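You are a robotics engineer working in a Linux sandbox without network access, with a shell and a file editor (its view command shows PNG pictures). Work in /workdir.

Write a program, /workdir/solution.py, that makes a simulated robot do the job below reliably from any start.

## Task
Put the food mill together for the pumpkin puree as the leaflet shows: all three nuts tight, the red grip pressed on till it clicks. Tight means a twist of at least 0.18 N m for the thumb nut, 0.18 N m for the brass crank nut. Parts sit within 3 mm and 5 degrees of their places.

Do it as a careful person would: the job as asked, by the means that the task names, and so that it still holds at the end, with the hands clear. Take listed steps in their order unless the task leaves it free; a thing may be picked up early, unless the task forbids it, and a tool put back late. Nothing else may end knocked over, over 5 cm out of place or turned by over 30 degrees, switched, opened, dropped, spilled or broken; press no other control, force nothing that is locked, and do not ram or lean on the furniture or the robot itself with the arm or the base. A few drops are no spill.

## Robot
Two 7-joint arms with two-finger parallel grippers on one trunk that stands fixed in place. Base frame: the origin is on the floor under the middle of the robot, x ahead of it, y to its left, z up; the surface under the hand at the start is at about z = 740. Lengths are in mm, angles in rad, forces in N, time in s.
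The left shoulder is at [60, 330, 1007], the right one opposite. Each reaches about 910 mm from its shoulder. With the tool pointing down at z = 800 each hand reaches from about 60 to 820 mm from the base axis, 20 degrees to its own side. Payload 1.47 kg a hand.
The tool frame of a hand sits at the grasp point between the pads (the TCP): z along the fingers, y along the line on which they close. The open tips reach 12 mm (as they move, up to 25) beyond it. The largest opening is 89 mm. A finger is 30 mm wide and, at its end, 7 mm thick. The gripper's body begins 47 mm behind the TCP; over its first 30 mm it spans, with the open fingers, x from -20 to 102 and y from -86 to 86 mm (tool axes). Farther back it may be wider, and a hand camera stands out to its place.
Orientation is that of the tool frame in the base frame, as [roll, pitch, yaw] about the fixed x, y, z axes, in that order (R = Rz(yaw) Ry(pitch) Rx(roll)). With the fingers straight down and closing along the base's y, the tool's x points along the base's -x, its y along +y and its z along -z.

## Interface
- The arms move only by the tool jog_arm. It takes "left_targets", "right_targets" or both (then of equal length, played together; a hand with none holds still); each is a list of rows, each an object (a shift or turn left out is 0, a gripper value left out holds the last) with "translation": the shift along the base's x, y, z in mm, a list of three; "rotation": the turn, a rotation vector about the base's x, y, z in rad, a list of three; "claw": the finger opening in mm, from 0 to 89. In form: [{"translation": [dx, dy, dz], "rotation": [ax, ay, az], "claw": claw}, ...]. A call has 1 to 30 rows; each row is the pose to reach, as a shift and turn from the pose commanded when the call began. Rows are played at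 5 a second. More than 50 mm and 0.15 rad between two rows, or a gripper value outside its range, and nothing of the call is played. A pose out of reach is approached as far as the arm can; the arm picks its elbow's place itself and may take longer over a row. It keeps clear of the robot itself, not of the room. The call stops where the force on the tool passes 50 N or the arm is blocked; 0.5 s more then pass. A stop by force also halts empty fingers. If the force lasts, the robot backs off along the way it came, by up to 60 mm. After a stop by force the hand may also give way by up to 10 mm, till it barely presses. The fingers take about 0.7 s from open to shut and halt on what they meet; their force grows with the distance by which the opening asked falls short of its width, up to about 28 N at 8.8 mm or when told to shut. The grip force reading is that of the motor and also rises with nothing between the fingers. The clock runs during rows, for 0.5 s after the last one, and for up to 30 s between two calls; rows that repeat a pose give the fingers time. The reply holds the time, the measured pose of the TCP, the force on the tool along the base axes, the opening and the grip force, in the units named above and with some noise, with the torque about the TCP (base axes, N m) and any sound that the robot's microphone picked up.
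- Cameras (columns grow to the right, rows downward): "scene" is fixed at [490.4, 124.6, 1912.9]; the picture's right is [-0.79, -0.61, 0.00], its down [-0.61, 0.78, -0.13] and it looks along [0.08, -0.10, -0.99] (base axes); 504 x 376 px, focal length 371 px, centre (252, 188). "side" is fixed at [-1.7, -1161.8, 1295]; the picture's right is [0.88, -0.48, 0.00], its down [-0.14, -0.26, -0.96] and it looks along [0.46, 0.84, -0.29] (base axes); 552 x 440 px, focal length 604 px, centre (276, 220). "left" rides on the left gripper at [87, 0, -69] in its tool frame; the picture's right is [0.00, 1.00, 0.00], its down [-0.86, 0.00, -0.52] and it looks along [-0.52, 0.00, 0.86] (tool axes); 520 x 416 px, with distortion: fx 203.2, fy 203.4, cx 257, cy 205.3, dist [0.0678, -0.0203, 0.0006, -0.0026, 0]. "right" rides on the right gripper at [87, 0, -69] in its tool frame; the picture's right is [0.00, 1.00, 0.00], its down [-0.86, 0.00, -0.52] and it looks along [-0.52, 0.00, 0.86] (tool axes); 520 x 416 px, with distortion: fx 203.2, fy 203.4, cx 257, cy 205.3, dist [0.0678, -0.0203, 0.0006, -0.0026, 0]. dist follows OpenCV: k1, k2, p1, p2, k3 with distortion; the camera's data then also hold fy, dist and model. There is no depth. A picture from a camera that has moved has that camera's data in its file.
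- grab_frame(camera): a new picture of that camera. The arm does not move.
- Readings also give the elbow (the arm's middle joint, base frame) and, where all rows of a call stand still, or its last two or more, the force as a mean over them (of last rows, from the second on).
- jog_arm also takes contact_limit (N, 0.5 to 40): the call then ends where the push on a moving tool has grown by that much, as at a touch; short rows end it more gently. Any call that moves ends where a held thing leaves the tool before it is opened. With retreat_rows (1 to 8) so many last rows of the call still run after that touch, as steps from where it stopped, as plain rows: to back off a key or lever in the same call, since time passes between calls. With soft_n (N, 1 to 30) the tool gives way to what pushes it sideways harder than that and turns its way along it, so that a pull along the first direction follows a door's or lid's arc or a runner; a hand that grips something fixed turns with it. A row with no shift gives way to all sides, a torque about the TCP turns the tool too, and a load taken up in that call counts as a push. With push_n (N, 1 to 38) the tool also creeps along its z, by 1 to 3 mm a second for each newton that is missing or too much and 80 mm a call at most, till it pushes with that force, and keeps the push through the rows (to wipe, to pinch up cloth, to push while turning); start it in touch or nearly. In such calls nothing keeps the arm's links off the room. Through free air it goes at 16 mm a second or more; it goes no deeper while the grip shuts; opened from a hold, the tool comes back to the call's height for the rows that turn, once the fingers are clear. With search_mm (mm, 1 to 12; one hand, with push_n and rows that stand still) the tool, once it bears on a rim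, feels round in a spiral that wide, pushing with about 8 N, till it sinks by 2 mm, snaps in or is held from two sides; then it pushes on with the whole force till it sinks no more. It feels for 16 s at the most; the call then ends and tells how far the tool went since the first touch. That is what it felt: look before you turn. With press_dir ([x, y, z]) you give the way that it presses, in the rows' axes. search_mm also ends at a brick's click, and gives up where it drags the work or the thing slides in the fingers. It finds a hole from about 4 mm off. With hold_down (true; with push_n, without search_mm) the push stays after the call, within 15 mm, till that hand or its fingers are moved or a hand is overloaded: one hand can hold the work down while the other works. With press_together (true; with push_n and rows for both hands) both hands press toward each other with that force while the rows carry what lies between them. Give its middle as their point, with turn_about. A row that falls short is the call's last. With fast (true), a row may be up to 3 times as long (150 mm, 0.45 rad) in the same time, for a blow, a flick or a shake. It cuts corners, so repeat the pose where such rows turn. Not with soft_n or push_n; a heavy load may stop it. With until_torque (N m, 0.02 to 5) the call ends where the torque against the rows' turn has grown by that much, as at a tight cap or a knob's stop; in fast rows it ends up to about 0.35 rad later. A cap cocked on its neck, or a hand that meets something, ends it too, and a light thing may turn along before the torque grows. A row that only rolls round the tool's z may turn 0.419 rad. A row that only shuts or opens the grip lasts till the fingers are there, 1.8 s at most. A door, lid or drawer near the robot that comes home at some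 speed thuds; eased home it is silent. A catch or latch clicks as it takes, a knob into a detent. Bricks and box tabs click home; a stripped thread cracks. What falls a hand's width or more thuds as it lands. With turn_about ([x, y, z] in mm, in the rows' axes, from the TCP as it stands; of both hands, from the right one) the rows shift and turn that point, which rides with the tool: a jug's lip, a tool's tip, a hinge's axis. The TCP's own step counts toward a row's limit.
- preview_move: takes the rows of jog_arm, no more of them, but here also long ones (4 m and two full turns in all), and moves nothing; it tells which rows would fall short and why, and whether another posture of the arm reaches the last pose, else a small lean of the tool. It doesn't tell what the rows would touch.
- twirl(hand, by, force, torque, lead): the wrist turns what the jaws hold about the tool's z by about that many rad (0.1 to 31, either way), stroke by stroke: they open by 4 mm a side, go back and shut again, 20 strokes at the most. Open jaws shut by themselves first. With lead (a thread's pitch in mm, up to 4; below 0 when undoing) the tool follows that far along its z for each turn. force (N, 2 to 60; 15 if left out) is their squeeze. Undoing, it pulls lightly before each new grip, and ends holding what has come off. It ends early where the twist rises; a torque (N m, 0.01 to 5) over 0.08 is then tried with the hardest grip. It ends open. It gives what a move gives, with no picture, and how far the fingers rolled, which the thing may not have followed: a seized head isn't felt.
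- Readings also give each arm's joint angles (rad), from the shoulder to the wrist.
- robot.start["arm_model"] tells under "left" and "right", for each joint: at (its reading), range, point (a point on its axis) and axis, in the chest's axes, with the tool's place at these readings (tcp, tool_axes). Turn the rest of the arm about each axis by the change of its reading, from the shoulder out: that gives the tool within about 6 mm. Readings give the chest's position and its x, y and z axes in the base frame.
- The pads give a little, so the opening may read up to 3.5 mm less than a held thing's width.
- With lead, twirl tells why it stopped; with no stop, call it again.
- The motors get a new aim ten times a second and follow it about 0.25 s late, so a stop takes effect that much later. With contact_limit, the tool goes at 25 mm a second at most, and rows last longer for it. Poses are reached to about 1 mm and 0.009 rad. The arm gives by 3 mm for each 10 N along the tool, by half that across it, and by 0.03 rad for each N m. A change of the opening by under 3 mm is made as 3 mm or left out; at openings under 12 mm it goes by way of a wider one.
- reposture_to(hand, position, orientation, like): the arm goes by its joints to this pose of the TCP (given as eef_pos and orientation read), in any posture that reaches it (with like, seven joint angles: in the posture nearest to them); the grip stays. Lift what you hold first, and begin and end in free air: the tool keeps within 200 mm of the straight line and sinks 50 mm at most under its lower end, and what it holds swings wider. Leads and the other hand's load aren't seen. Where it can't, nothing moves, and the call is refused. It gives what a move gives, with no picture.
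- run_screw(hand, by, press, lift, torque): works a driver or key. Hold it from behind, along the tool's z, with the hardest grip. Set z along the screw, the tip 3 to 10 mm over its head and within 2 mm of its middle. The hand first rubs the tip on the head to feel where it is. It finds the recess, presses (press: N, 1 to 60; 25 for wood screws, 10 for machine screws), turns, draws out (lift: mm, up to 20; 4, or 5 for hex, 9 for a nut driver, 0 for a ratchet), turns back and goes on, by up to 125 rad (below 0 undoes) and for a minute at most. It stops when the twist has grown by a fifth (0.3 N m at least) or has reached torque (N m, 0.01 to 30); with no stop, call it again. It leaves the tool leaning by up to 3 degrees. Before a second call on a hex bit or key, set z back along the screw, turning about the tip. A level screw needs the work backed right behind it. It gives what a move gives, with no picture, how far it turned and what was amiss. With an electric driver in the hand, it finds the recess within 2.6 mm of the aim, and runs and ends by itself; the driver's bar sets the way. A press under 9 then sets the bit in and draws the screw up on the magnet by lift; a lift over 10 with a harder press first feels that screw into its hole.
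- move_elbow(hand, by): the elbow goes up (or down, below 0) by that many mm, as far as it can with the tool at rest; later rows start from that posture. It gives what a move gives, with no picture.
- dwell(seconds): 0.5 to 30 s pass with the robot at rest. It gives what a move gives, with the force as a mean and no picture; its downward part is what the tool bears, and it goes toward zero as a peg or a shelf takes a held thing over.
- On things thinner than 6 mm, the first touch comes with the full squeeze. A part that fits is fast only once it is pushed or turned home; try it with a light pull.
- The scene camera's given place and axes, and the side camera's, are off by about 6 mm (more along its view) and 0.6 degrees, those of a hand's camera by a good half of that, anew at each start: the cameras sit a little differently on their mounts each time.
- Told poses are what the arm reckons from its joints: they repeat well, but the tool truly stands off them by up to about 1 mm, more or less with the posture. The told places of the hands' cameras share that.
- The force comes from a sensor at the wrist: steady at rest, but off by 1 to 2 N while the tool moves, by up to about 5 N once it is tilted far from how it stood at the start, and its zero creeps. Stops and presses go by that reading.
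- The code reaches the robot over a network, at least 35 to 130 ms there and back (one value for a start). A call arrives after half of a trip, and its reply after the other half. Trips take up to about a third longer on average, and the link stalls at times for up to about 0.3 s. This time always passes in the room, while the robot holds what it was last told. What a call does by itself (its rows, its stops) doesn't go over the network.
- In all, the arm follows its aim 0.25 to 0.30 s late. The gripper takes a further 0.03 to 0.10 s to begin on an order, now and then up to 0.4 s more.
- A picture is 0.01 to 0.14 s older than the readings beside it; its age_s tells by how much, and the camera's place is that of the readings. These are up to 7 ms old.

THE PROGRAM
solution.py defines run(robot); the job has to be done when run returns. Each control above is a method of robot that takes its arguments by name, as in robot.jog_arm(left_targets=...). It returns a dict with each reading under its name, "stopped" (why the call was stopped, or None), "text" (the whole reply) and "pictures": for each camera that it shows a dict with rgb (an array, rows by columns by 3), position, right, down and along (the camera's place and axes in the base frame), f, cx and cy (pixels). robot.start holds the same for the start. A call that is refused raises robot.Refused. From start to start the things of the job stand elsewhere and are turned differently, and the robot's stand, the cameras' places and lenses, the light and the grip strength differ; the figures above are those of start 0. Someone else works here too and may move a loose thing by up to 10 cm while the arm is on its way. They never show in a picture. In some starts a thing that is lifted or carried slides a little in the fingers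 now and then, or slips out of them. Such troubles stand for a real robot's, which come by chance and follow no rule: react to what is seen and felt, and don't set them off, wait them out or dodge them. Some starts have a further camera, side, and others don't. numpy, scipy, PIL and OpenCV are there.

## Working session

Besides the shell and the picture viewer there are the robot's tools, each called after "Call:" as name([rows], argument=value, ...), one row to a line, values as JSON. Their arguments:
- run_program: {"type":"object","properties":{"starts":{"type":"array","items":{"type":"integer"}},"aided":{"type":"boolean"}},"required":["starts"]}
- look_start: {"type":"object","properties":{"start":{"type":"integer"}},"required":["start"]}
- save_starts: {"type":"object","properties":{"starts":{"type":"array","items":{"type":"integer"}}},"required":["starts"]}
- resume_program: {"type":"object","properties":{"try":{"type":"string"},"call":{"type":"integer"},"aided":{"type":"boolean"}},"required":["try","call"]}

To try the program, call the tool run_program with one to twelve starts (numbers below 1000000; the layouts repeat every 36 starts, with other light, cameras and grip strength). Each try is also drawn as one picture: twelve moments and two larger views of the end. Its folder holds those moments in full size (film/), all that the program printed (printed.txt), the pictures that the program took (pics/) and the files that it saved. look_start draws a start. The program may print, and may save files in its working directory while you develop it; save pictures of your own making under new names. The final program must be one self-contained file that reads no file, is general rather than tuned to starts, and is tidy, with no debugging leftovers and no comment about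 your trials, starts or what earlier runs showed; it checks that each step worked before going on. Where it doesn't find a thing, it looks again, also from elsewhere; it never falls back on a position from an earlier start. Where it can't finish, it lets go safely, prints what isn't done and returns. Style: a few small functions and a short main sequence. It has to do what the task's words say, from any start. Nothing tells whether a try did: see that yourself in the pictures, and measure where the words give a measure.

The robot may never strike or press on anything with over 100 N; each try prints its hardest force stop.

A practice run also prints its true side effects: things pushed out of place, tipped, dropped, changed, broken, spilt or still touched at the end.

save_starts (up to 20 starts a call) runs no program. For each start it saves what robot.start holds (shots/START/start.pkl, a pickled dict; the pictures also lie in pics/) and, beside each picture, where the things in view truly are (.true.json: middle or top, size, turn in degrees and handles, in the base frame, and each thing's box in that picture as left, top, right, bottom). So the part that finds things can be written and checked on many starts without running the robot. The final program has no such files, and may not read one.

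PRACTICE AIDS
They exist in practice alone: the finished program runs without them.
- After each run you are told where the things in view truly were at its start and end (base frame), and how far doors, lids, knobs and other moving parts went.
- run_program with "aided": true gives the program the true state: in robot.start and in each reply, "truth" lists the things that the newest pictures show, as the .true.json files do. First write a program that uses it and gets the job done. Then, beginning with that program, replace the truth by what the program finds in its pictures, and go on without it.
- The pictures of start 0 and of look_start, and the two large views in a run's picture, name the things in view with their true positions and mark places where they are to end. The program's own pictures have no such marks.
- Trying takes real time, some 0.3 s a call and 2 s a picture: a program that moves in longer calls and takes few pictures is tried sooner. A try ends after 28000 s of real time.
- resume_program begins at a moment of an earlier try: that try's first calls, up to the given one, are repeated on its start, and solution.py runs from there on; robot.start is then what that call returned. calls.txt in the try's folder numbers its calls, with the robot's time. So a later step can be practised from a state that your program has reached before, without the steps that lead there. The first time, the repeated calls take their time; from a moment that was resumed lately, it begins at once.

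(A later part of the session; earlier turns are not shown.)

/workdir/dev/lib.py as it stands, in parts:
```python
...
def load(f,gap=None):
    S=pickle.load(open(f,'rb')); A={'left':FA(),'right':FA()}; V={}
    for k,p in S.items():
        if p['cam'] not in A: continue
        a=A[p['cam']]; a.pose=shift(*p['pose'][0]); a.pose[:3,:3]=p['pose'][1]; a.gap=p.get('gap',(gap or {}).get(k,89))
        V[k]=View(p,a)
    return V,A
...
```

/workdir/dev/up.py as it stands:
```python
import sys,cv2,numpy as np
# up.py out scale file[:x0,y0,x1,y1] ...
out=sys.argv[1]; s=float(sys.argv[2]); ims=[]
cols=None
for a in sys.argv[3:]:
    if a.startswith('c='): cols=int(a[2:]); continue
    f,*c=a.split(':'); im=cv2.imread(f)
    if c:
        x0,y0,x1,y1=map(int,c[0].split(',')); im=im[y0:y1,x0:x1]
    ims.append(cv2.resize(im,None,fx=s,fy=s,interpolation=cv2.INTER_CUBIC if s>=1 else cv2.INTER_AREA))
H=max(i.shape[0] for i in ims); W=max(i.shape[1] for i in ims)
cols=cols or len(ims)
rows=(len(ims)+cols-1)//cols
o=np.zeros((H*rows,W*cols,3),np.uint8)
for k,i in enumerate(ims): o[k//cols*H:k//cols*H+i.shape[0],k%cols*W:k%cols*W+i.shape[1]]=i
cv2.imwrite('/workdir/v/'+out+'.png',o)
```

```bash
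cd /workdir; cut -c1-290 runs/015_start4/log.txt
```

```text
   1 t6 w7  . r 28  [ 369.6 -412.9 1019.9] [-179.9    0.     0. ] F [-0.3, -0.1, 0.0] T [0.03, -0.02, -0.01] g 88.8 q [-0.3  1.3  0. ] 
   2 t13 w15  . l 30  [ 400.   310.3 1000.4] [179.9 -24.9   0. ] F [0.1, 0.4, 0.1] T [-0.05, 0.01, -0.02] g 88.8 q [ 0.1  0.8 -0. ] 
   3 t14 w17  . l 1  [ 400.   310.4 1000.3] [179.9 -24.9   0. ] F [0.0, 0.0, 0.4] T [0.0, 0.02, 0.0] g 88.8 q [ 0.1  0.8 -0. ] 
   4 t14 w18  look left
   5 t17 w21  . l 12  [670.2 399.6 999.3] [-179.9  -29.8    0. ] F [-0.3, 0.0, -0.3] T [0.0, -0.07, 0.0] g 88.8 q [ 0.1  0.5 -0.2] 
   6 t17 w23  look left
   7 t20 w26  . l 10  [ 679.9  200.  1000.6] [-179.9  -30.4    0. ] F [-0.5, -0.1, 0.4] T [0.02, -0.03, 0.01] g 88.8 q [-0.3  0.5  0.4] 
   8 t20 w28  look left
   9 t23 w31  . l 10  [ 499.7   90.  1000. ] [179.8 -26.5   0.1] F [-0.2, 0.4, 0.4] T [-0.05, 0.0, -0.03] g 88.8 q [-0.3  0.7  0.8] 
  10 t23 w33  look left
  11 t26 w37  . l 13  [ 369.9  412.4 1019.4] [-179.9    0.    -0.1] F [-0.3, 0.1, 0.4] T [0.0, -0.05, 0.01] g 88.8 q [-0.2  1.3 -0.1] 
  12 t29 w40  . r 9  [ 399.9 -309.6 1000.1] [180.  -24.8   0. ] F [0.1, 0.0, -0.4] T [0.0, 0.0, 0.0] g 88.8 q [-0.3  0.8  0.3] 
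  13 t29 w42  look right
  14 t32 w45  . r 12  [ 670.6 -399.3  999.8] [179.8 -30.1   0. ] F [-0.2, -0.2, -0.2] T [0.04, -0.03, 0.01] g 88.8 q [ 0.3  0.5 -0.3] 
  15 t32 w47  look right
  16 t35 w51  . r 10  [ 679.9 -200.2 1000.3] [179.9 -30.2   0. ] F [-0.3, -0.3, -0.6] T [0.05, -0.07, 0.03] g 88.8 q [0.1 0.5 0.2] 
  17 t35 w52  look right
  18 t38 w55  . r 10  [ 499.7  -90.6 1000.2] [-179.7  -26.8   -0.2] F [-0.2, -0.1, -0.6] T [0.01, -0.06, 0.0] g 88.8 q [-0.5  0.7  0.9] 
  19 t38 w57  look right
  19 t38 w65  = find 0.50 bowl [624.   13.1 806.3] y-90.1 t0.2 ERR [-3.  -1.9  0.3] (y-90 t0)
  20 t46 w75   . r 17  [613.6 -12.1 964.5] [-179.8    0.   -67.4] F [-0.2, -0.1, 0.1] T [0.02, -0.02, -0.01] g 88.8 q [0.3 1.4 1.5] 
  21 t46 w76   look right
  22 t51 w81   . r 18  [612.4 -12.8 965.1] [179.7   0.1  30. ] F [-0.1, 0.1, -0.3] T [0.0, -0.01, -0.01] g 88.8 q [ 0.1  1.3 -0.1] 
  23 t51 w83   look right
  24 t55 w87   . r 18  [613.5 -12.8 964.6] [-179.8    0.1  127.2] F [0.1, -0.2, -0.2] T [0.03, 0.03, -0.01] g 88.8 q [-0.   1.3 -1.7] 
  25 t55 w89   look right
  25 t55 w91  = calibrate True [-1.5 -1.3 -1. ] [-0.3  0.1  0.2] bowl [627.4  15.4 806.3] y-89.8 t0.3 ERR [0.4 0.4 0.3] (y-90 t0)
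  26 t63 w98   . r 21  [ 368.9 -411.9 1020.2] [179.9  -0.1   0. ] F [-0.1, -0.4, -0.3] T [0.06, 0.0, -0.01] g 88.8 q [-0.1  1.3 -0.1] 
  27 t68 w104   . l 22  [606.7  -4.1 965. ] [ 179.9   -0.1 -128.5] F [-0.4, 0.2, 0.6] T [-0.01, -0.05, 0.0] g 88.8 q [ 0.   1.3 -1.7] 
  28 t68 w106   look left
  29 t72 w110   . l 18  [605.7  -3.3 965.8] [-179.9    0.1  -31.7] F [-0.4, 0.0, 0.0] T [0.0, -0.07, 0.0] g 88.8 q [ 0.2  1.4 -0.1] 
  30 t72 w112   look left
  31 t77 w116   . l 18  [606.5  -4.5 965. ] [179.9   0.1  66. ] F [-0.7, 0.1, -0.1] T [-0.01, -0.09, 0.01] g 88.8 q [0.4 1.4 1.5] 
  32 t77 w118   look left
  32 t77 w120  = calibrate True [-2.3 -1.5 -0.7] [-0.2 -0.1  0.1] bowl [625.2  15.1 806.4] y-90.3 t0.2 ERR [-1.8  0.1  0.4] (y-90 t0)
  32 t77 w124  = find 0.84 leaflet [ 880.5 -611.2  874.5] y0.1 t0.0 ERR [  13.5 -644.2    1.5] (y-89 t0)
  32 t77 w130  = find 0.65 leaflet [867.2  32.9 874.6] y1.1 t0.1 ERR [ 0.2 -0.1  1.6] (y-89 t0)
  32 t77 w135  = find 0.53 sieve disc [436.8 126.9 747.8] y-2.6 t0.1 ERR [-1.2 -0.1 -2.2] (y-101 t0)
  32 t77 w167  = find 0.41 paddle [ 504.2 -261.5  797.3] y-25.2 t0.5 ERR [ 4.2  1.5 -4.7] (y-16 t0)
  32 t77 w172  = find 0.79 cross bar [583.7 376.5 757.1] y13.8 t0.6 ERR [-1.3  0.5 -0.9] (y14 t0)
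  32 t77 w176  = find 0.66 crank [653.3 295.6 754.7] y124.0 t4.4 ERR [-0.7  0.6 -1.3] (y124 t4)
  32 t77 w183  = find 0.65 red grip [709.2 200.1 751.4] y-18.5 t80.8 ERR [ 0.2  1.1 -1.6] (y-26 t82)
  32 t77 w191  = find 0.29 brass nut [ 599.7 -156.5  748.6] y-14.8 t85.4 ERR [ 0.7 -0.5 -3.4] (y-172 t90)
  32 t77 w198  = find 0.73 first thumb nut [ 878.6 -242.   744.3] y8.0 t9.7 ERR [ 1.6 -1.  -2.7] (y149 t0)
  32 t77 w207  = find 0.54 second thumb nut [ 599.8 -211.3  753.5] y-5.4 t8.8 ERR [ 0.8 -0.3 -1.5] (y3 t0)
  32 t77 w214  = find 0.51 sleeve [ 612.2 -268.6  770.8] y0.6 t1.7 ERR [ 1.2  0.4 -0.2] (y161 t0)
  32 t77 w215  > mount sieve disc
  32 t77 w215   > locate sieve disc
  33 t110 w243    . l 16  [400.3  47.4 929.5] [180.  -19.   -0.1] F [-0.7, 0.0, 0.8] T [0.0, -0.06, 0.0] g 88.8 q [-0.5  0.7  1.1] 
  34 t110 w244    look left
  35 t113 w246    . l 9  [399.9 206.5 929.8] [180.  -19.   -0.1] F [-0.6, 0.4, 0.3] T [-0.06, -0.07, -0.02] g 88.8 q [-0.8  0.8  1. ] 
  36 t113 w247    look left
  36 t113 w248    = find 0.55 sieve disc [437.5 127.  748.5] y-5.0 t0.9 ERR [-0.5 -0.  -1.5] (y-101 t0)
  36 t113 w248    = stand_upright sieve disc [437.3 127.1 748.4] y-5.5 t0.0 ERR [-0.7  0.1 -1.6] (y-101 t0)
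  36 t113 w248   = plan_carry 0.67 left lean 8>8 yaw -36>-30 goal [614.2 -10.3 773. ]
  36 t113 w248   > pick sieve disc
  37 t117 w252    . l 12  [429.1 132.7 829.1] [-179.5   -8.1  -35.4] F [-0.3, 0.4, 0.6] T [-0.05, -0.04, -0.01] g 35.6 q [-0.2  0.5  0. ] 
  38 t117 w253    look left
  39 t122 w258    . l 17 {'contact_limit': 4} [435.1 128.4 774.5] [-180.    -8.   -35.3] F [-0.3, 0.5, 0.4] T [-0.07, -0.04, -0.01] g 35.6 q [-0.6  0.4  0.3] 
  40 t123 w259    . l 2  [435.2 128.4 774.6] [-180.    -8.   -35.3] F [-0.3, 0.4, 0.5] T [-0.05, -0.05, 0.0] g 18.0 q [-0.6  0.4  0.3] 
  40 t123 w259   = pick m0.57 gap 18.0 sieve disc [437.2 126.9 748.8] y-5.5 t0.0 ERR [-0.8 -0.1 -1.2] (y-101 t0)
  40 t123 w259   > insert 
  41 t127 w265    . l 13  [612.9  -8.7 901.4] [179.9  -7.9 -30.1] F [-0.4, 0.3, -0.4] T [-0.04, -0.05, 0.0] g 17.6 q [ 0.6  1.1 -0.3] 
  42 t127 w266    look left
  42 t127 w266    = refit_load from [-2.6  0.1 36.3] moved [-0.6  0.6  3.8] [ 0.1  0.2 -0. ] sieve disc [614.5 -10.5 871.7] y-0.3 t0.2 ERR [-1.5 -0.5 -0.3] (y-94 t0)
  42 t127 w266      load match 0.65/64
  42 t127 w267    = refit_mill True m0.59/393 bowl [625.3  15.  806.5] y-90.2 t0.2 ERR [-1.7  0.   0.5] (y-90 t0)
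  43 t133 w277    . l 25 {'contact_limit': 4} [611.7  -9.3 819.2] [179.9  -7.9 -30.2] F [-0.2, 0.1, -0.6] T [-0.01, -0.03, 0.0] g 17.6 q [ 0.7  0.9 -0.4] 
  44 t133 w278    look left
  44 t133 w278    = refit_load from [-3.2  0.7 40.1] moved [-0.  -0.1  0.9] [ 0.1 -1.   0. ] sieve disc [613.6 -11.2 788.7] y-0.4 t0.8 ERR [-0.4 -0.2 -1.3] (y-94 t0)
  44 t133 w278      load match 0.69/62
  44 t133 w278    = refit_mill True m0.36/41 bowl [625.4  14.6 806.4] y-90.2 t0.2 ERR [-1.6 -0.4  0.4] (y-90 t0)
  45 t134 w280    . l 2  [612.3  -8.4 820.3] [179.8  -8.4 -30.1] F [-0.7, 0.2, -0.7] T [-0.03, -0.08, 0.01] g 17.6 q [ 0.7  0.9 -0.4] 
  46 t136 w283     . l 5 {'contact_limit': 4} [613.1  -8.2 812.6] [179.8  -8.5 -30.1] F [-0.4, 0.5, 0.9] T [-0.1, -0.01, 0.0] g 17.6 q [ 0.7  0.9 -0.4] ["stopped in row 5 (left hand): the force on the tool changed by as much as was asked; the commanded pose now lies on the row's line, as f
  46 t136 w283    = lower True above -1.4
  47 t137 w285    . l 3  [613.2  -8.2 813.8] [179.8  -8.5 -30.1] F [-0.3, 0.1, 0.7] T [-0.02, -0.03, 0.0] g 36.0 q [ 0.7  0.9 -0.4] 
  47 t137 w285   = insert 
  48 t139 w287   . l 5  [612.8  -7.5 858.8] [179.8  -8.5 -30.1] F [-0.6, 0.4, 0.3] T [-0.05, -0.08, 0.0] g 36.0 q [ 0.7  1.  -0.4] 
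  49 t139 w289   look left
  49 t139 w289    = refit_mill True m0.56/264 bowl [625.1  14.8 806.4] y-90.3 t0.2 ERR [-1.9 -0.2  0.4] (y-90 t0)
  49 t139 w289    = refit_part m0.68/87 sieve disc [614.6 -10.1 783. ] y-0.4 t0.1 ERR [-1.4 -0.1 -1. ] (y-94 t0)
  49 t139 w289   = sits True sieve disc
  49 t139 w289  = mount MOUNTED sieve disc
  49 t139 w289  > mount paddle
  49 t139 w289   > locate paddle
  50 t143 w293    . l 18  [ 431.   300.9 1003.5] [178.9  -2.5  -8.3] F [-0.3, 0.5, 0.7] T [-0.07, -0.03, -0.01] g 88.8 q [-0.5  1.3  0.4] ['the left forearm leant on something, up to 37 N', 'stopped in row 14 (left hand): the arm was blocked; the commanded pose is now the measured one']
  50 t143 w293    FAILED in locate the left hand fell short (stopped in row 14 (left hand): the arm was blocked; the commanded pose is now the measured one)
  51 t146 w297   . l 8  [ 416.5  325.7 1018.7] [179.5  -2.3  -6.8] F [-0.6, 1.0, 0.5] T [-0.15, -0.08, -0.01] g 88.8 q [-0.5  1.3  0.3] ['the left forearm leant on something, up to 40 N', 'stopped in row 5 (left hand): the arm was blocked; the commanded pose is now the measured one']
  51 t146 w297   FAILED in mount the left hand fell short (stopped in row 5 (left hand): the arm was blocked; the commanded pose is now the measured one)
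  52 t148 w299  . l 8  [ 396.   360.  1018.3] [179.9  -1.2  -4. ] F [-0.6, 0.7, 0.5] T [-0.1, -0.09, 0.0] g 88.8 q [-0.5  1.4  0.3] ['the left forearm leant on something, up to 51 N', 'hardest press of base, trunk or arm so far: 51 N', 'stopped in row 5 (left hand): the arm was blocked (fo
  52 t148 w299  Traceback (most recent call last):
  File "solution.py", line 1432, in run
    _run(_Proxy(robot))
    ~~~~^^^^^^^^^^^^^^^
  File "solution.py", line 1293, in run
    arm.park()
    ~~~~~~~~^^
  File "solution.py", line 706, in park
    self.travel(self.home, 89, alone=False)
    ~~~~~~~~~~~^^^^^^^^^^^^^^^^^^^^^^^^^^^^
  File "solution.py", line 702, in travel
    self.follow(poses, [None] * risen + [claw] * (len(poses) + 1 - risen))
    ~~~~~~~~~~~^^^^^^^^^^^^^^^^^^^^^^^^^^^^^^^^^^^^^^^^^^^^^^^^^^^^^^^^^^^
  File "solution.py", line 678, in follow
    raise Failed(f'the {self.side} hand fell short ({stopped or "out of reach"})')
<run_path>.Failed: the left hand fell short (stopped in row 5 (left hand): the arm was blocked (forearm on something outside); the commanded pose is now the measured one)

  52 t148 w299  END
```

View /workdir/runs/015_start4/film.png

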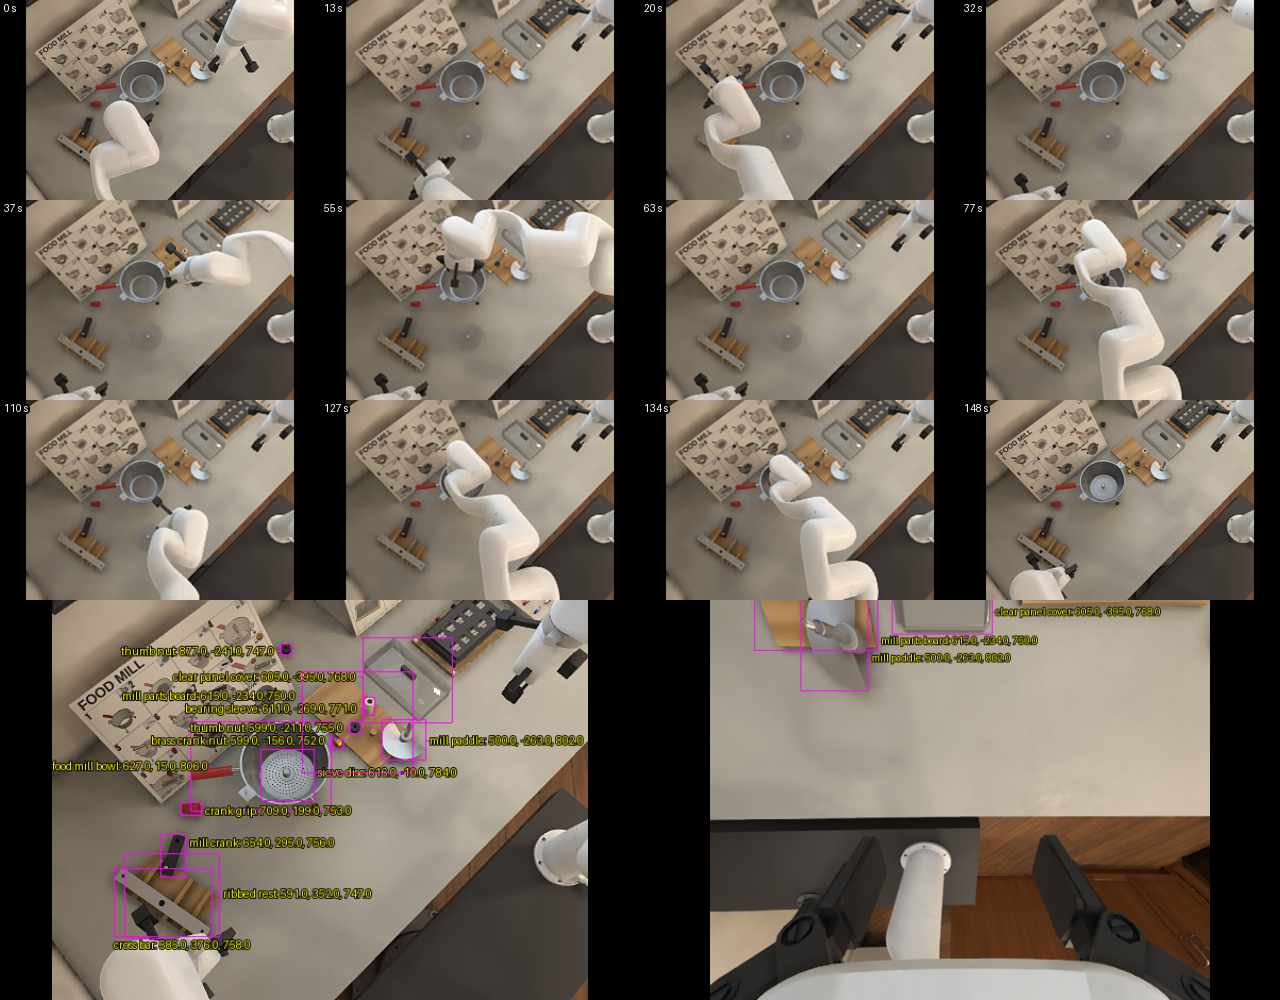

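```bash
cd /workdir; for s in 0 1; do sed -n '/> mount sieve/,$p' runs/015_start$s/log.txt | cut -c1-330 | head -12; done; sed -n '/> mount sieve/,$p' runs/015_start9/log.txt | grep -v "look\| \. [lr] " | cut -c1-200 | head -50; python3 dev/up.py a 2 c=2 runs/015_start0/film/*11*scene*.png runs/015_start0/film/*11*side*.png 2>&1 | tail -1; ls runs/015_start0/film
```

```text
  32 t79 w217  > mount sieve disc
  32 t79 w217   > locate sieve disc
  33 t113 w245    . l 16  [455.5 100.8 930. ] [179.9 -25.6   0. ] F [0.1, -0.5, -0.3] T [0.08, -0.01, 0.05] g 88.8 q [-0.8  0.7  1.2] 
  34 t113 w246    look left
  35 t116 w249    . l 9  [454.5 158.4 929.1] [-179.6  -25.7   -0.9] F [0.0, 0.0, -0.1] T [0.0, -0.01, 0.02] g 88.8 q [-0.9  0.6  1.1] ['the left forearm leant on something, up to 55 N', 'hardest press of base, trunk or arm so far: 36 N', 'stopped in row 6 (left hand): the arm was blocked (forearm on something outside); the comma
  35 t116 w249    FAILED in locate the left hand fell short (stopped in row 6 (left hand): the arm was blocked (forearm on something outside); the commanded pose is now the measured one)
  36 t118 w251   . l 12  [451.1 159.7 953.9] [-178.4  -25.1   -2.3] F [0.0, -0.4, -0.3] T [0.06, -0.03, 0.04] g 88.8 q [-0.8  0.7  1. ] ['the left forearm leant on something, up to 70 N', 'hardest press of base, trunk or arm so far: 68 N', 'stopped in row 4 (left hand): the arm was blocked (forearm on something outside); the com
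  36 t118 w251   FAILED in mount the left hand fell short (stopped in row 4 (left hand): the arm was blocked (forearm on something outside); the commanded pose is now the measured one)
  37 t121 w254  . l 12  [442.8 168.  972.9] [-176.1  -23.6   -4.7] F [-0.2, -0.4, -0.2] T [0.07, -0.05, 0.04] g 88.8 q [-0.7  0.8  0.9] ['the left forearm leant on something, up to 105 N', 'hardest press of base, trunk or arm so far: 105 N', 'stopped in row 4 (left hand): the arm was blocked (forearm on something outside); the c
  37 t121 w254  Traceback (most recent call last):
  File "solution.py", line 1432, in run
    _run(_Proxy(robot))
  32 t79 w214  > mount sieve disc
  32 t79 w214   > locate sieve disc
  33 t113 w242    . l 17  [406.   -1.2 929.7] [-179.8  -25.8   -0.1] F [0.3, 0.1, 0.7] T [-0.01, 0.09, 0.0] g 88.8 q [-0.7  0.7  1.4] 
  34 t113 w244    look left
  35 t116 w246    . l 9  [404.5 103.6 930.1] [-179.6  -26.1   -0.8] F [0.3, -0.1, 0.3] T [0.01, 0.07, 0.01] g 88.8 q [-1.   0.8  1.4] ['the left forearm leant on something, up to 85 N', 'hardest press of base, trunk or arm so far: 39 N', 'stopped in row 7 (left hand): the arm was blocked (forearm on something outside); the comma
  35 t116 w246    FAILED in locate the left hand fell short (stopped in row 7 (left hand): the arm was blocked (forearm on something outside); the commanded pose is now the measured one)
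  36 t118 w248   . l 13  [399.5 106.5 952.2] [-178.3  -25.8   -2.6] F [0.2, 0.1, 0.7] T [-0.02, 0.07, -0.01] g 88.8 q [-0.9  0.9  1.3] ['the left forearm leant on something, up to 82 N', 'hardest press of base, trunk or arm so far: 81 N', 'stopped in row 4 (left hand): the arm was blocked (forearm on something outside); the comm
  36 t118 w248   FAILED in mount the left hand fell short (stopped in row 4 (left hand): the arm was blocked (forearm on something outside); the commanded pose is now the measured one)
  37 t120 w250  . l 12  [396.6 108.5 971.3] [-177.5  -25.4   -3.5] F [0.0, 0.1, 0.6] T [-0.02, 0.04, -0.01] g 88.8 q [-0.8  0.9  1.2] ['the left forearm leant on something, up to 52 N', 'hardest press of base, trunk or arm so far: 81 N', 'stopped in row 4 (left hand): the arm was blocked; the commanded pose is now the measured o
  37 t120 w250  Traceback (most recent call last):
  File "solution.py", line 1432, in run
    _run(_Proxy(robot))
  32 t76 w212  > mount sieve disc
  32 t76 w212   > locate sieve disc
  33 t110 w240    FAILED in locate the left hand fell short (stopped in row 15 (left hand): the arm was blocked; the commanded pose is now the measured one)
  37 t116 w249   = refit_mill True m0.68/1005 bowl [677.5  67.6 801.8] y-89.7 t0.2 ERR [ 0.5  2.6 -4.2] (y-90 t0)
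  37 t116 w249   = refit_mill True m0.68/1005 bowl [677.5  67.6 801.8] y-89.7 t0.3 ERR [ 0.5  2.6 -4.2] (y-90 t0)
  37 t116 w249   > locate sieve disc
  54 t144 w288    = find 0.22 sieve disc [ 671.9 -517.7  765.3] y1.4 t5.9 ERR [ 127.9 -776.7   15.3] (y-92 t0)
  54 t144 w303    = find 0.49 paddle [ 876.1 -251.   790.5] y121.1 t1.2 ERR [ 3.1 -9.  -3.5] (y87 t0)
  54 t144 w305    = find 0.73 cross bar [710.  446.4 752.6] y166.6 t2.0 ERR [ 1.   2.4 -5.4] (y-14 t0)
  54 t144 w307    = find 0.34 crank [615.7 407.5 758.6] y1.6 t10.2 ERR [ 1.7  1.5 -7.4] (y179 t17)
  54 t144 w310    = find 0.32 red grip [769.9 277.5 753.3] y-0.4 t89.5 ERR [-1.1 -1.5  0.3] (y-129 t83)
  54 t144 w313    = find 0.39 brass nut [ 396.9 -125.9  745.9] y-9.1 t34.0 ERR [ 2.9  1.1 -1.1] (y57 t0)
  54 t144 w317    = find 0.77 first thumb nut [ 698.4 -175.6  749.5] y-9.8 t3.9 ERR [ 2.4  0.4 -5.5] (y-73 t0)
  54 t144 w322    = find 0.39 second thumb nut [494.7 -80.  751.6] y1.6 t14.5 ERR [2.7 1.  4.6] (y-148 t0)
  54 t144 w326    = find 0.65 sleeve [486.3 -26.4 757.7] y3.2 t0.2 ERR [ 2.3  0.6 -5.3] (y-166 t0)
  58 t180 w360    = find 0.20 sieve disc [ 675.2 -516.7  763.9] y-0.4 t4.0 ERR [ 131.2 -775.7   13.9] (y-92 t0)
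  76 t208 w405    = find 0.29 sieve disc [ 891.4 -237.9  764.1] y-0.1 t2.5 ERR [ 347.4 -496.9   14.1] (y-92 t0)
  76 t208 w419    = find 0.22 paddle [ 665.9 -514.1  798. ] y52.8 t1.0 ERR [-207.1 -272.1    4. ] (y87 t0)
  76 t208 w421    = find 0.75 cross bar [709.9 446.5 752.1] y166.6 t1.8 ERR [ 0.9  2.5 -5.9] (y-14 t0)
  76 t208 w423    = find 0.29 crank [615.  408.9 752.8] y-179.4 t4.0 ERR [  1.    2.9 -13.2] (y179 t17)
  76 t208 w426    = find 0.36 red grip [763.5 274.1 756.2] y6.5 t7.8 ERR [-7.5 -4.9  3.2] (y-129 t83)
  76 t208 w429    = find 0.41 brass nut [ 398.4 -125.2  748.9] y-7.7 t42.0 ERR [4.4 1.8 1.9] (y57 t0)
  76 t208 w433    = find 0.70 first thumb nut [ 698.4 -175.7  749.3] y-5.0 t7.5 ERR [ 2.4  0.3 -5.7] (y-73 t0)
  76 t208 w437    = find 0.47 second thumb nut [493.6 -80.2 744.4] y9.7 t34.3 ERR [ 1.6  0.8 -2.6] (y-148 t0)
  76 t208 w442    = find 0.25 sleeve [484.5 -18.  766.4] y-1.2 t1.4 ERR [0.5 9.  3.4] (y-166 t0)
  80 t244 w480    = find 0.25 sieve disc [ 892.5 -248.4  749.3] y0.2 t1.0 ERR [ 348.5 -507.4   -0.7] (y-92 t0)
  98 t274 w529    = find 0.24 sieve disc [ 889.2 -240.2  752.7] y-0.0 t5.2 ERR [ 345.2 -499.2    2.7] (y-92 t0)
  98 t274 w545    = find 0.21 paddle [ 865.2 -247.7  810.4] y89.0 t11.0 ERR [-7.8 -5.7 16.4] (y87 t0)
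  98 t274 w548    = find 0.73 cross bar [709.7 446.2 752.8] y166.6 t0.4 ERR [ 0.7  2.2 -5.2] (y-14 t0)
  98 t274 w549    = find 0.33 crank [613.7 408.5 751.7] y179.4 t5.0 ERR [ -0.3   2.5 -14.3] (y179 t17)
  98 t274 w552    = find 0.38 red grip [769.5 279.  747.7] y3.0 t84.2 ERR [-1.5 -0.  -5.3] (y-129 t83)
  98 t274 w555    = find 0.78 brass nut [ 397.  -126.3  742. ] y8.9 t3.4 ERR [ 3.   0.7 -5. ] (y57 t0)
  98 t274 w559    = find 0.71 first thumb nut [ 698.7 -175.   748.5] y-9.3 t2.1 ERR [ 2.7  1.  -6.5] (y-73 t0)
  98 t274 w563    = find 0.45 second thumb nut [494.1 -80.6 745.1] y6.4 t33.8 ERR [ 2.1  0.4 -1.9] (y-148 t0)
  98 t274 w567    = find 0.50 sleeve [486.7 -27.1 759.9] y-3.9 t1.2 ERR [ 2.7 -0.1 -3.1] (y-166 t0)
 102 t309 w605    = find 0.16 sieve disc [ 852.8 -137.3  757.7] y3.3 t11.1 ERR [ 308.8 -396.3    7.7] (y-92 t0)
 120 t339 w651    = find 0.21 sieve disc [ 672.2 -522.2  763.5] y-3.6 t3.1 ERR [ 128.2 -781.2   13.5] (y-92 t0)
 120 t339 w666    = find 0.56 paddle [ 874.  -242.6  789.4] y87.7 t1.0 ERR [ 1.  -0.6 -4.6] (y87 t0)
 120 t339 w669    = find 0.73 cross bar [709.5 446.  752.9] y166.6 t0.8 ERR [ 0.5  2.  -5.1] (y-14 t0)
 120 t339 w671    = find 0.31 crank [609.3 407.3 758.7] y179.8 t2.0 ERR [-4.7  1.3 -7.3] (y179 t17)
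 120 t339 w673    = find 0.60 red grip [770.8 280.8 747.4] y6.4 t87.1 ERR [-0.2  1.8 -5.6] (y-129 t83)
 120 t339 w675    = find 0.77 brass nut [ 397.  -126.3  742.1] y0.4 t2.9 ERR [ 3.   0.7 -4.9] (y57 t0)
 120 t339 w680    = find 0.75 first thumb nut [ 698.5 -175.4  749.7] y8.7 t2.0 ERR [ 2.5  0.6 -5.3] (y-73 t0)
 120 t339 w684    = find 0.18 second thumb nut [ 610.8 -463.8  761.4] y12.8 t93.4 ERR [ -85.2 -287.8    6.4] (y-73 t0)
 120 t339 w688    = find 0.60 sleeve [486.8 -27.1 759.8] y6.0 t1.3 ERR [ 2.8 -0.1 -3.2] (y-166 t0)
 124 t374 w726    = find 0.19 sieve disc [ 674.3 -585.5  767.9] y-3.1 t4.8 ERR [ 130.3 -844.5   17.9] (y-92 t0)
 142 t403 w773    = find 0.20 sieve disc [ 672.2 -491.2  754. ] y-0.6 t2.7 ERR [ 128.2 -750.2    4. ] (y-92 t0)
 142 t403 w788    = find 0.55 paddle [ 873.4 -243.   789.5] y88.0 t1.8 ERR [ 0.4 -1.  -4.5] (y87 t0)
 142 t403 w790    = find 0.65 cross bar [710.  446.2 753.1] y166.5 t1.2 ERR [ 1.   2.2 -4.9] (y-14 t0)
 142 t403 w792    = find 0.33 crank [613.1 407.8 753.2] y178.3 t6.3 ERR [ -0.9   1.8 -12.8] (y179 t17)

00_0s.png
01_6s.png
02_20s.png
03_27s.png
04_33s.png
05_39s.png
06_57s.png
07_65s.png
08_70s.png
09_79s.png
10_121s.png
11_122s.png
```

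```bash
cd /workdir; grep -h "calibrate\|find.*bowl" runs/015_start*/log.txt | cut -c1-200 | head -14; grep -h "as much as was asked" runs/015_start4/log.txt | cut -c150-; python3 dev/up.py a 2 c=2 runs/015_start0/film/10_121s.png shots/0/pics/000_scene.png; python3 - <<'E'
import numpy as np,json
j=json.load(open('/workdir/shots/0/pics/000_scene.json')); print(j)
E
```

```text
  19 t39 w68  = find 0.38 bowl [628.1 -35.5 805.2] y-90.1 t0.0 ERR [ 1.1 -1.5 -0.8] (y-90 t0)
  25 t57 w94  = calibrate True [-1.9 -1.5 -2.6] [-0.3  0.1  0.2] bowl [626.1 -35.1 805.2] y-90.5 t0.1 ERR [-0.9 -1.1 -0.8] (y-90 t0)
  32 t79 w127  = calibrate True [0.4 0.1 3.2] [-0.3  0.1  0.1] bowl [626.2 -33.5 805.2] y-89.8 t0.1 ERR [-0.8  0.5 -0.8] (y-90 t0)
  19 t38 w68  = find 0.45 bowl [673.5 -34.9 802.2] y-90.1 t0.4 ERR [-3.5  0.1 -3.8] (y-90 t0)
  25 t57 w96  = calibrate True [-0.3 -5.6 -5. ] [-0.   0.  -0.1] bowl [675.2 -34.2 802.3] y-89.9 t0.0 ERR [-1.8  0.8 -3.7] (y-90 t0)
  32 t79 w128  = calibrate True [ 2.6 -3.1 -1.9] [ 0.1 -0.3 -0.2] bowl [676.  -36.2 802.4] y-89.7 t0.1 ERR [-1.  -1.2 -3.6] (y-90 t0)
  19 t38 w65  = find 0.50 bowl [624.   13.1 806.3] y-90.1 t0.2 ERR [-3.  -1.9  0.3] (y-90 t0)
  25 t55 w91  = calibrate True [-1.5 -1.3 -1. ] [-0.3  0.1  0.2] bowl [627.4  15.4 806.3] y-89.8 t0.3 ERR [0.4 0.4 0.3] (y-90 t0)
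  32 t77 w120  = calibrate True [-2.3 -1.5 -0.7] [-0.2 -0.1  0.1] bowl [625.2  15.1 806.4] y-90.3 t0.2 ERR [-1.8  0.1  0.4] (y-90 t0)
  19 t36 w68  = find 0.50 bowl [679.3  68.5 802. ] y-90.0 t0.0 ERR [ 2.3  3.5 -4. ] (y-90 t0)
  25 t55 w94  = calibrate True [ 0.2 -1.6  5.1] [ 0.  -0.4 -0.2] bowl [676.3  65.1 802. ] y-90.1 t0.1 ERR [-0.7  0.1 -4. ] (y-90 t0)
  32 t76 w123  = calibrate True [ 0.9  0.4 -0.7] [-0.3 -0.  -0.1] bowl [675.8  67.4 802.1] y-89.8 t0.1 ERR [-1.2  2.4 -3.9] (y-90 t0)
4] ["stopped in row 5 (left hand): the force on the tool changed by as much as was asked; the commanded pose now lies on the row's line, as far along as the tool got"]
{'position': [490.4, 124.6, 1912.9], 'right': [-0.7892, -0.6141, 0.0], 'down': [-0.6087, 0.7823, -0.1322], 'along': [0.0812, -0.1043, -0.9912], 'f': 371.3, 'cx': 252.0, 'cy': 188.0, 'age_s': 0.122}
```

View /workdir/v/a.png

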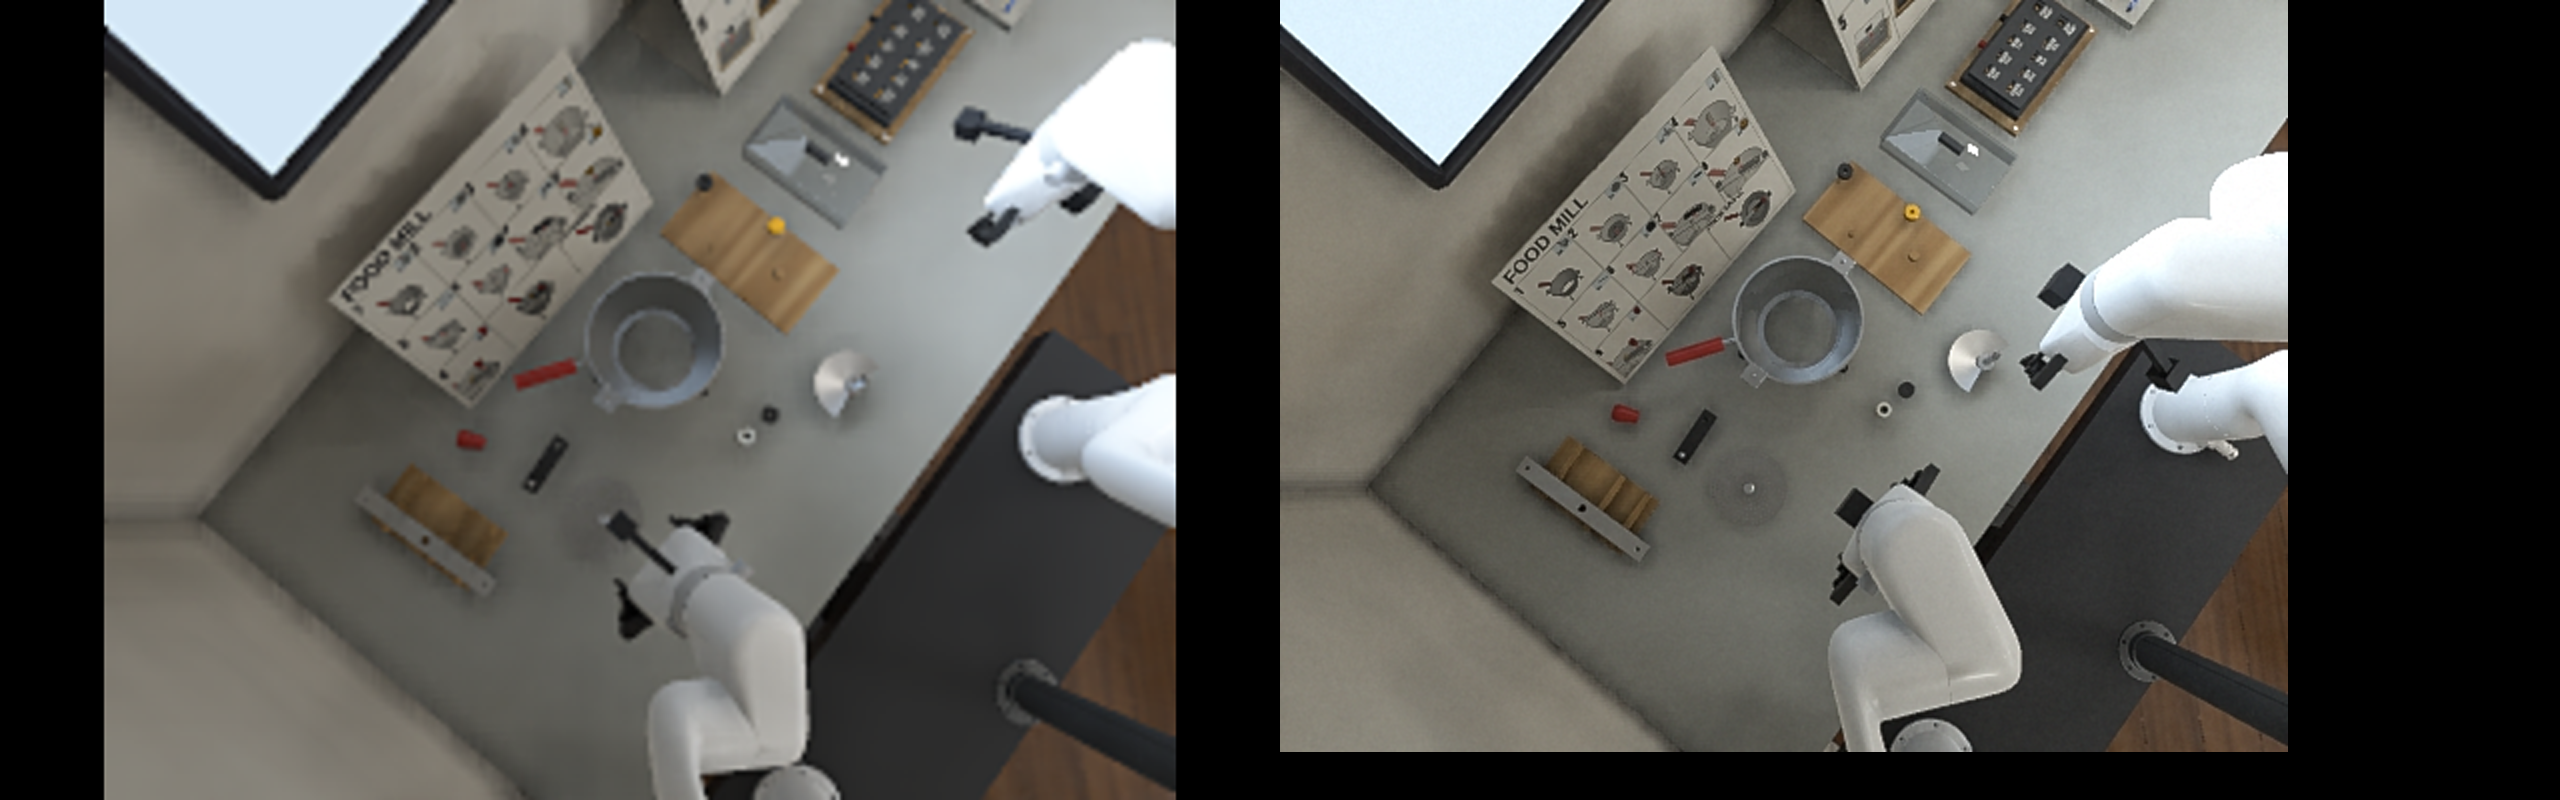

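```bash
cd /workdir; python3 - <<'E'
import numpy as np,json
def bp(j,u,v,z):
    d=np.array(j['right'])*(u-j['cx'])/j['f']+np.array(j['down'])*(v-j['cy'])/j['f']+j['along']; p=np.array(j['position']); return (p+d*(z-p[2])/d[2]).round()
j=json.load(open('/workdir/shots/0/pics/000_scene.json'))
for u,v in ((44,245),(200,375),(240,15)): print(bp(j,u,v,740))
print('post',bp(j,435,325,740),'rbase',bp(j,452,208,740),'lbase',bp(j,325,378,740), 'front', bp(j,440,155,740))
E
python3 dev/up.py a 1.2 c=3 shots/{0,1,4,9,21,30}/pics/000_scene.png; ls shots/*/pics/000_side.png | wc -l
```

```text
[989. 542. 740.]
[363. 541. 740.]
[ 983. -442.  740.]
post [-110.   -9.  740.] rbase [  48. -337.  740.] lbase [ 63. 319. 740.] front [ 174. -456.  740.]
40
```

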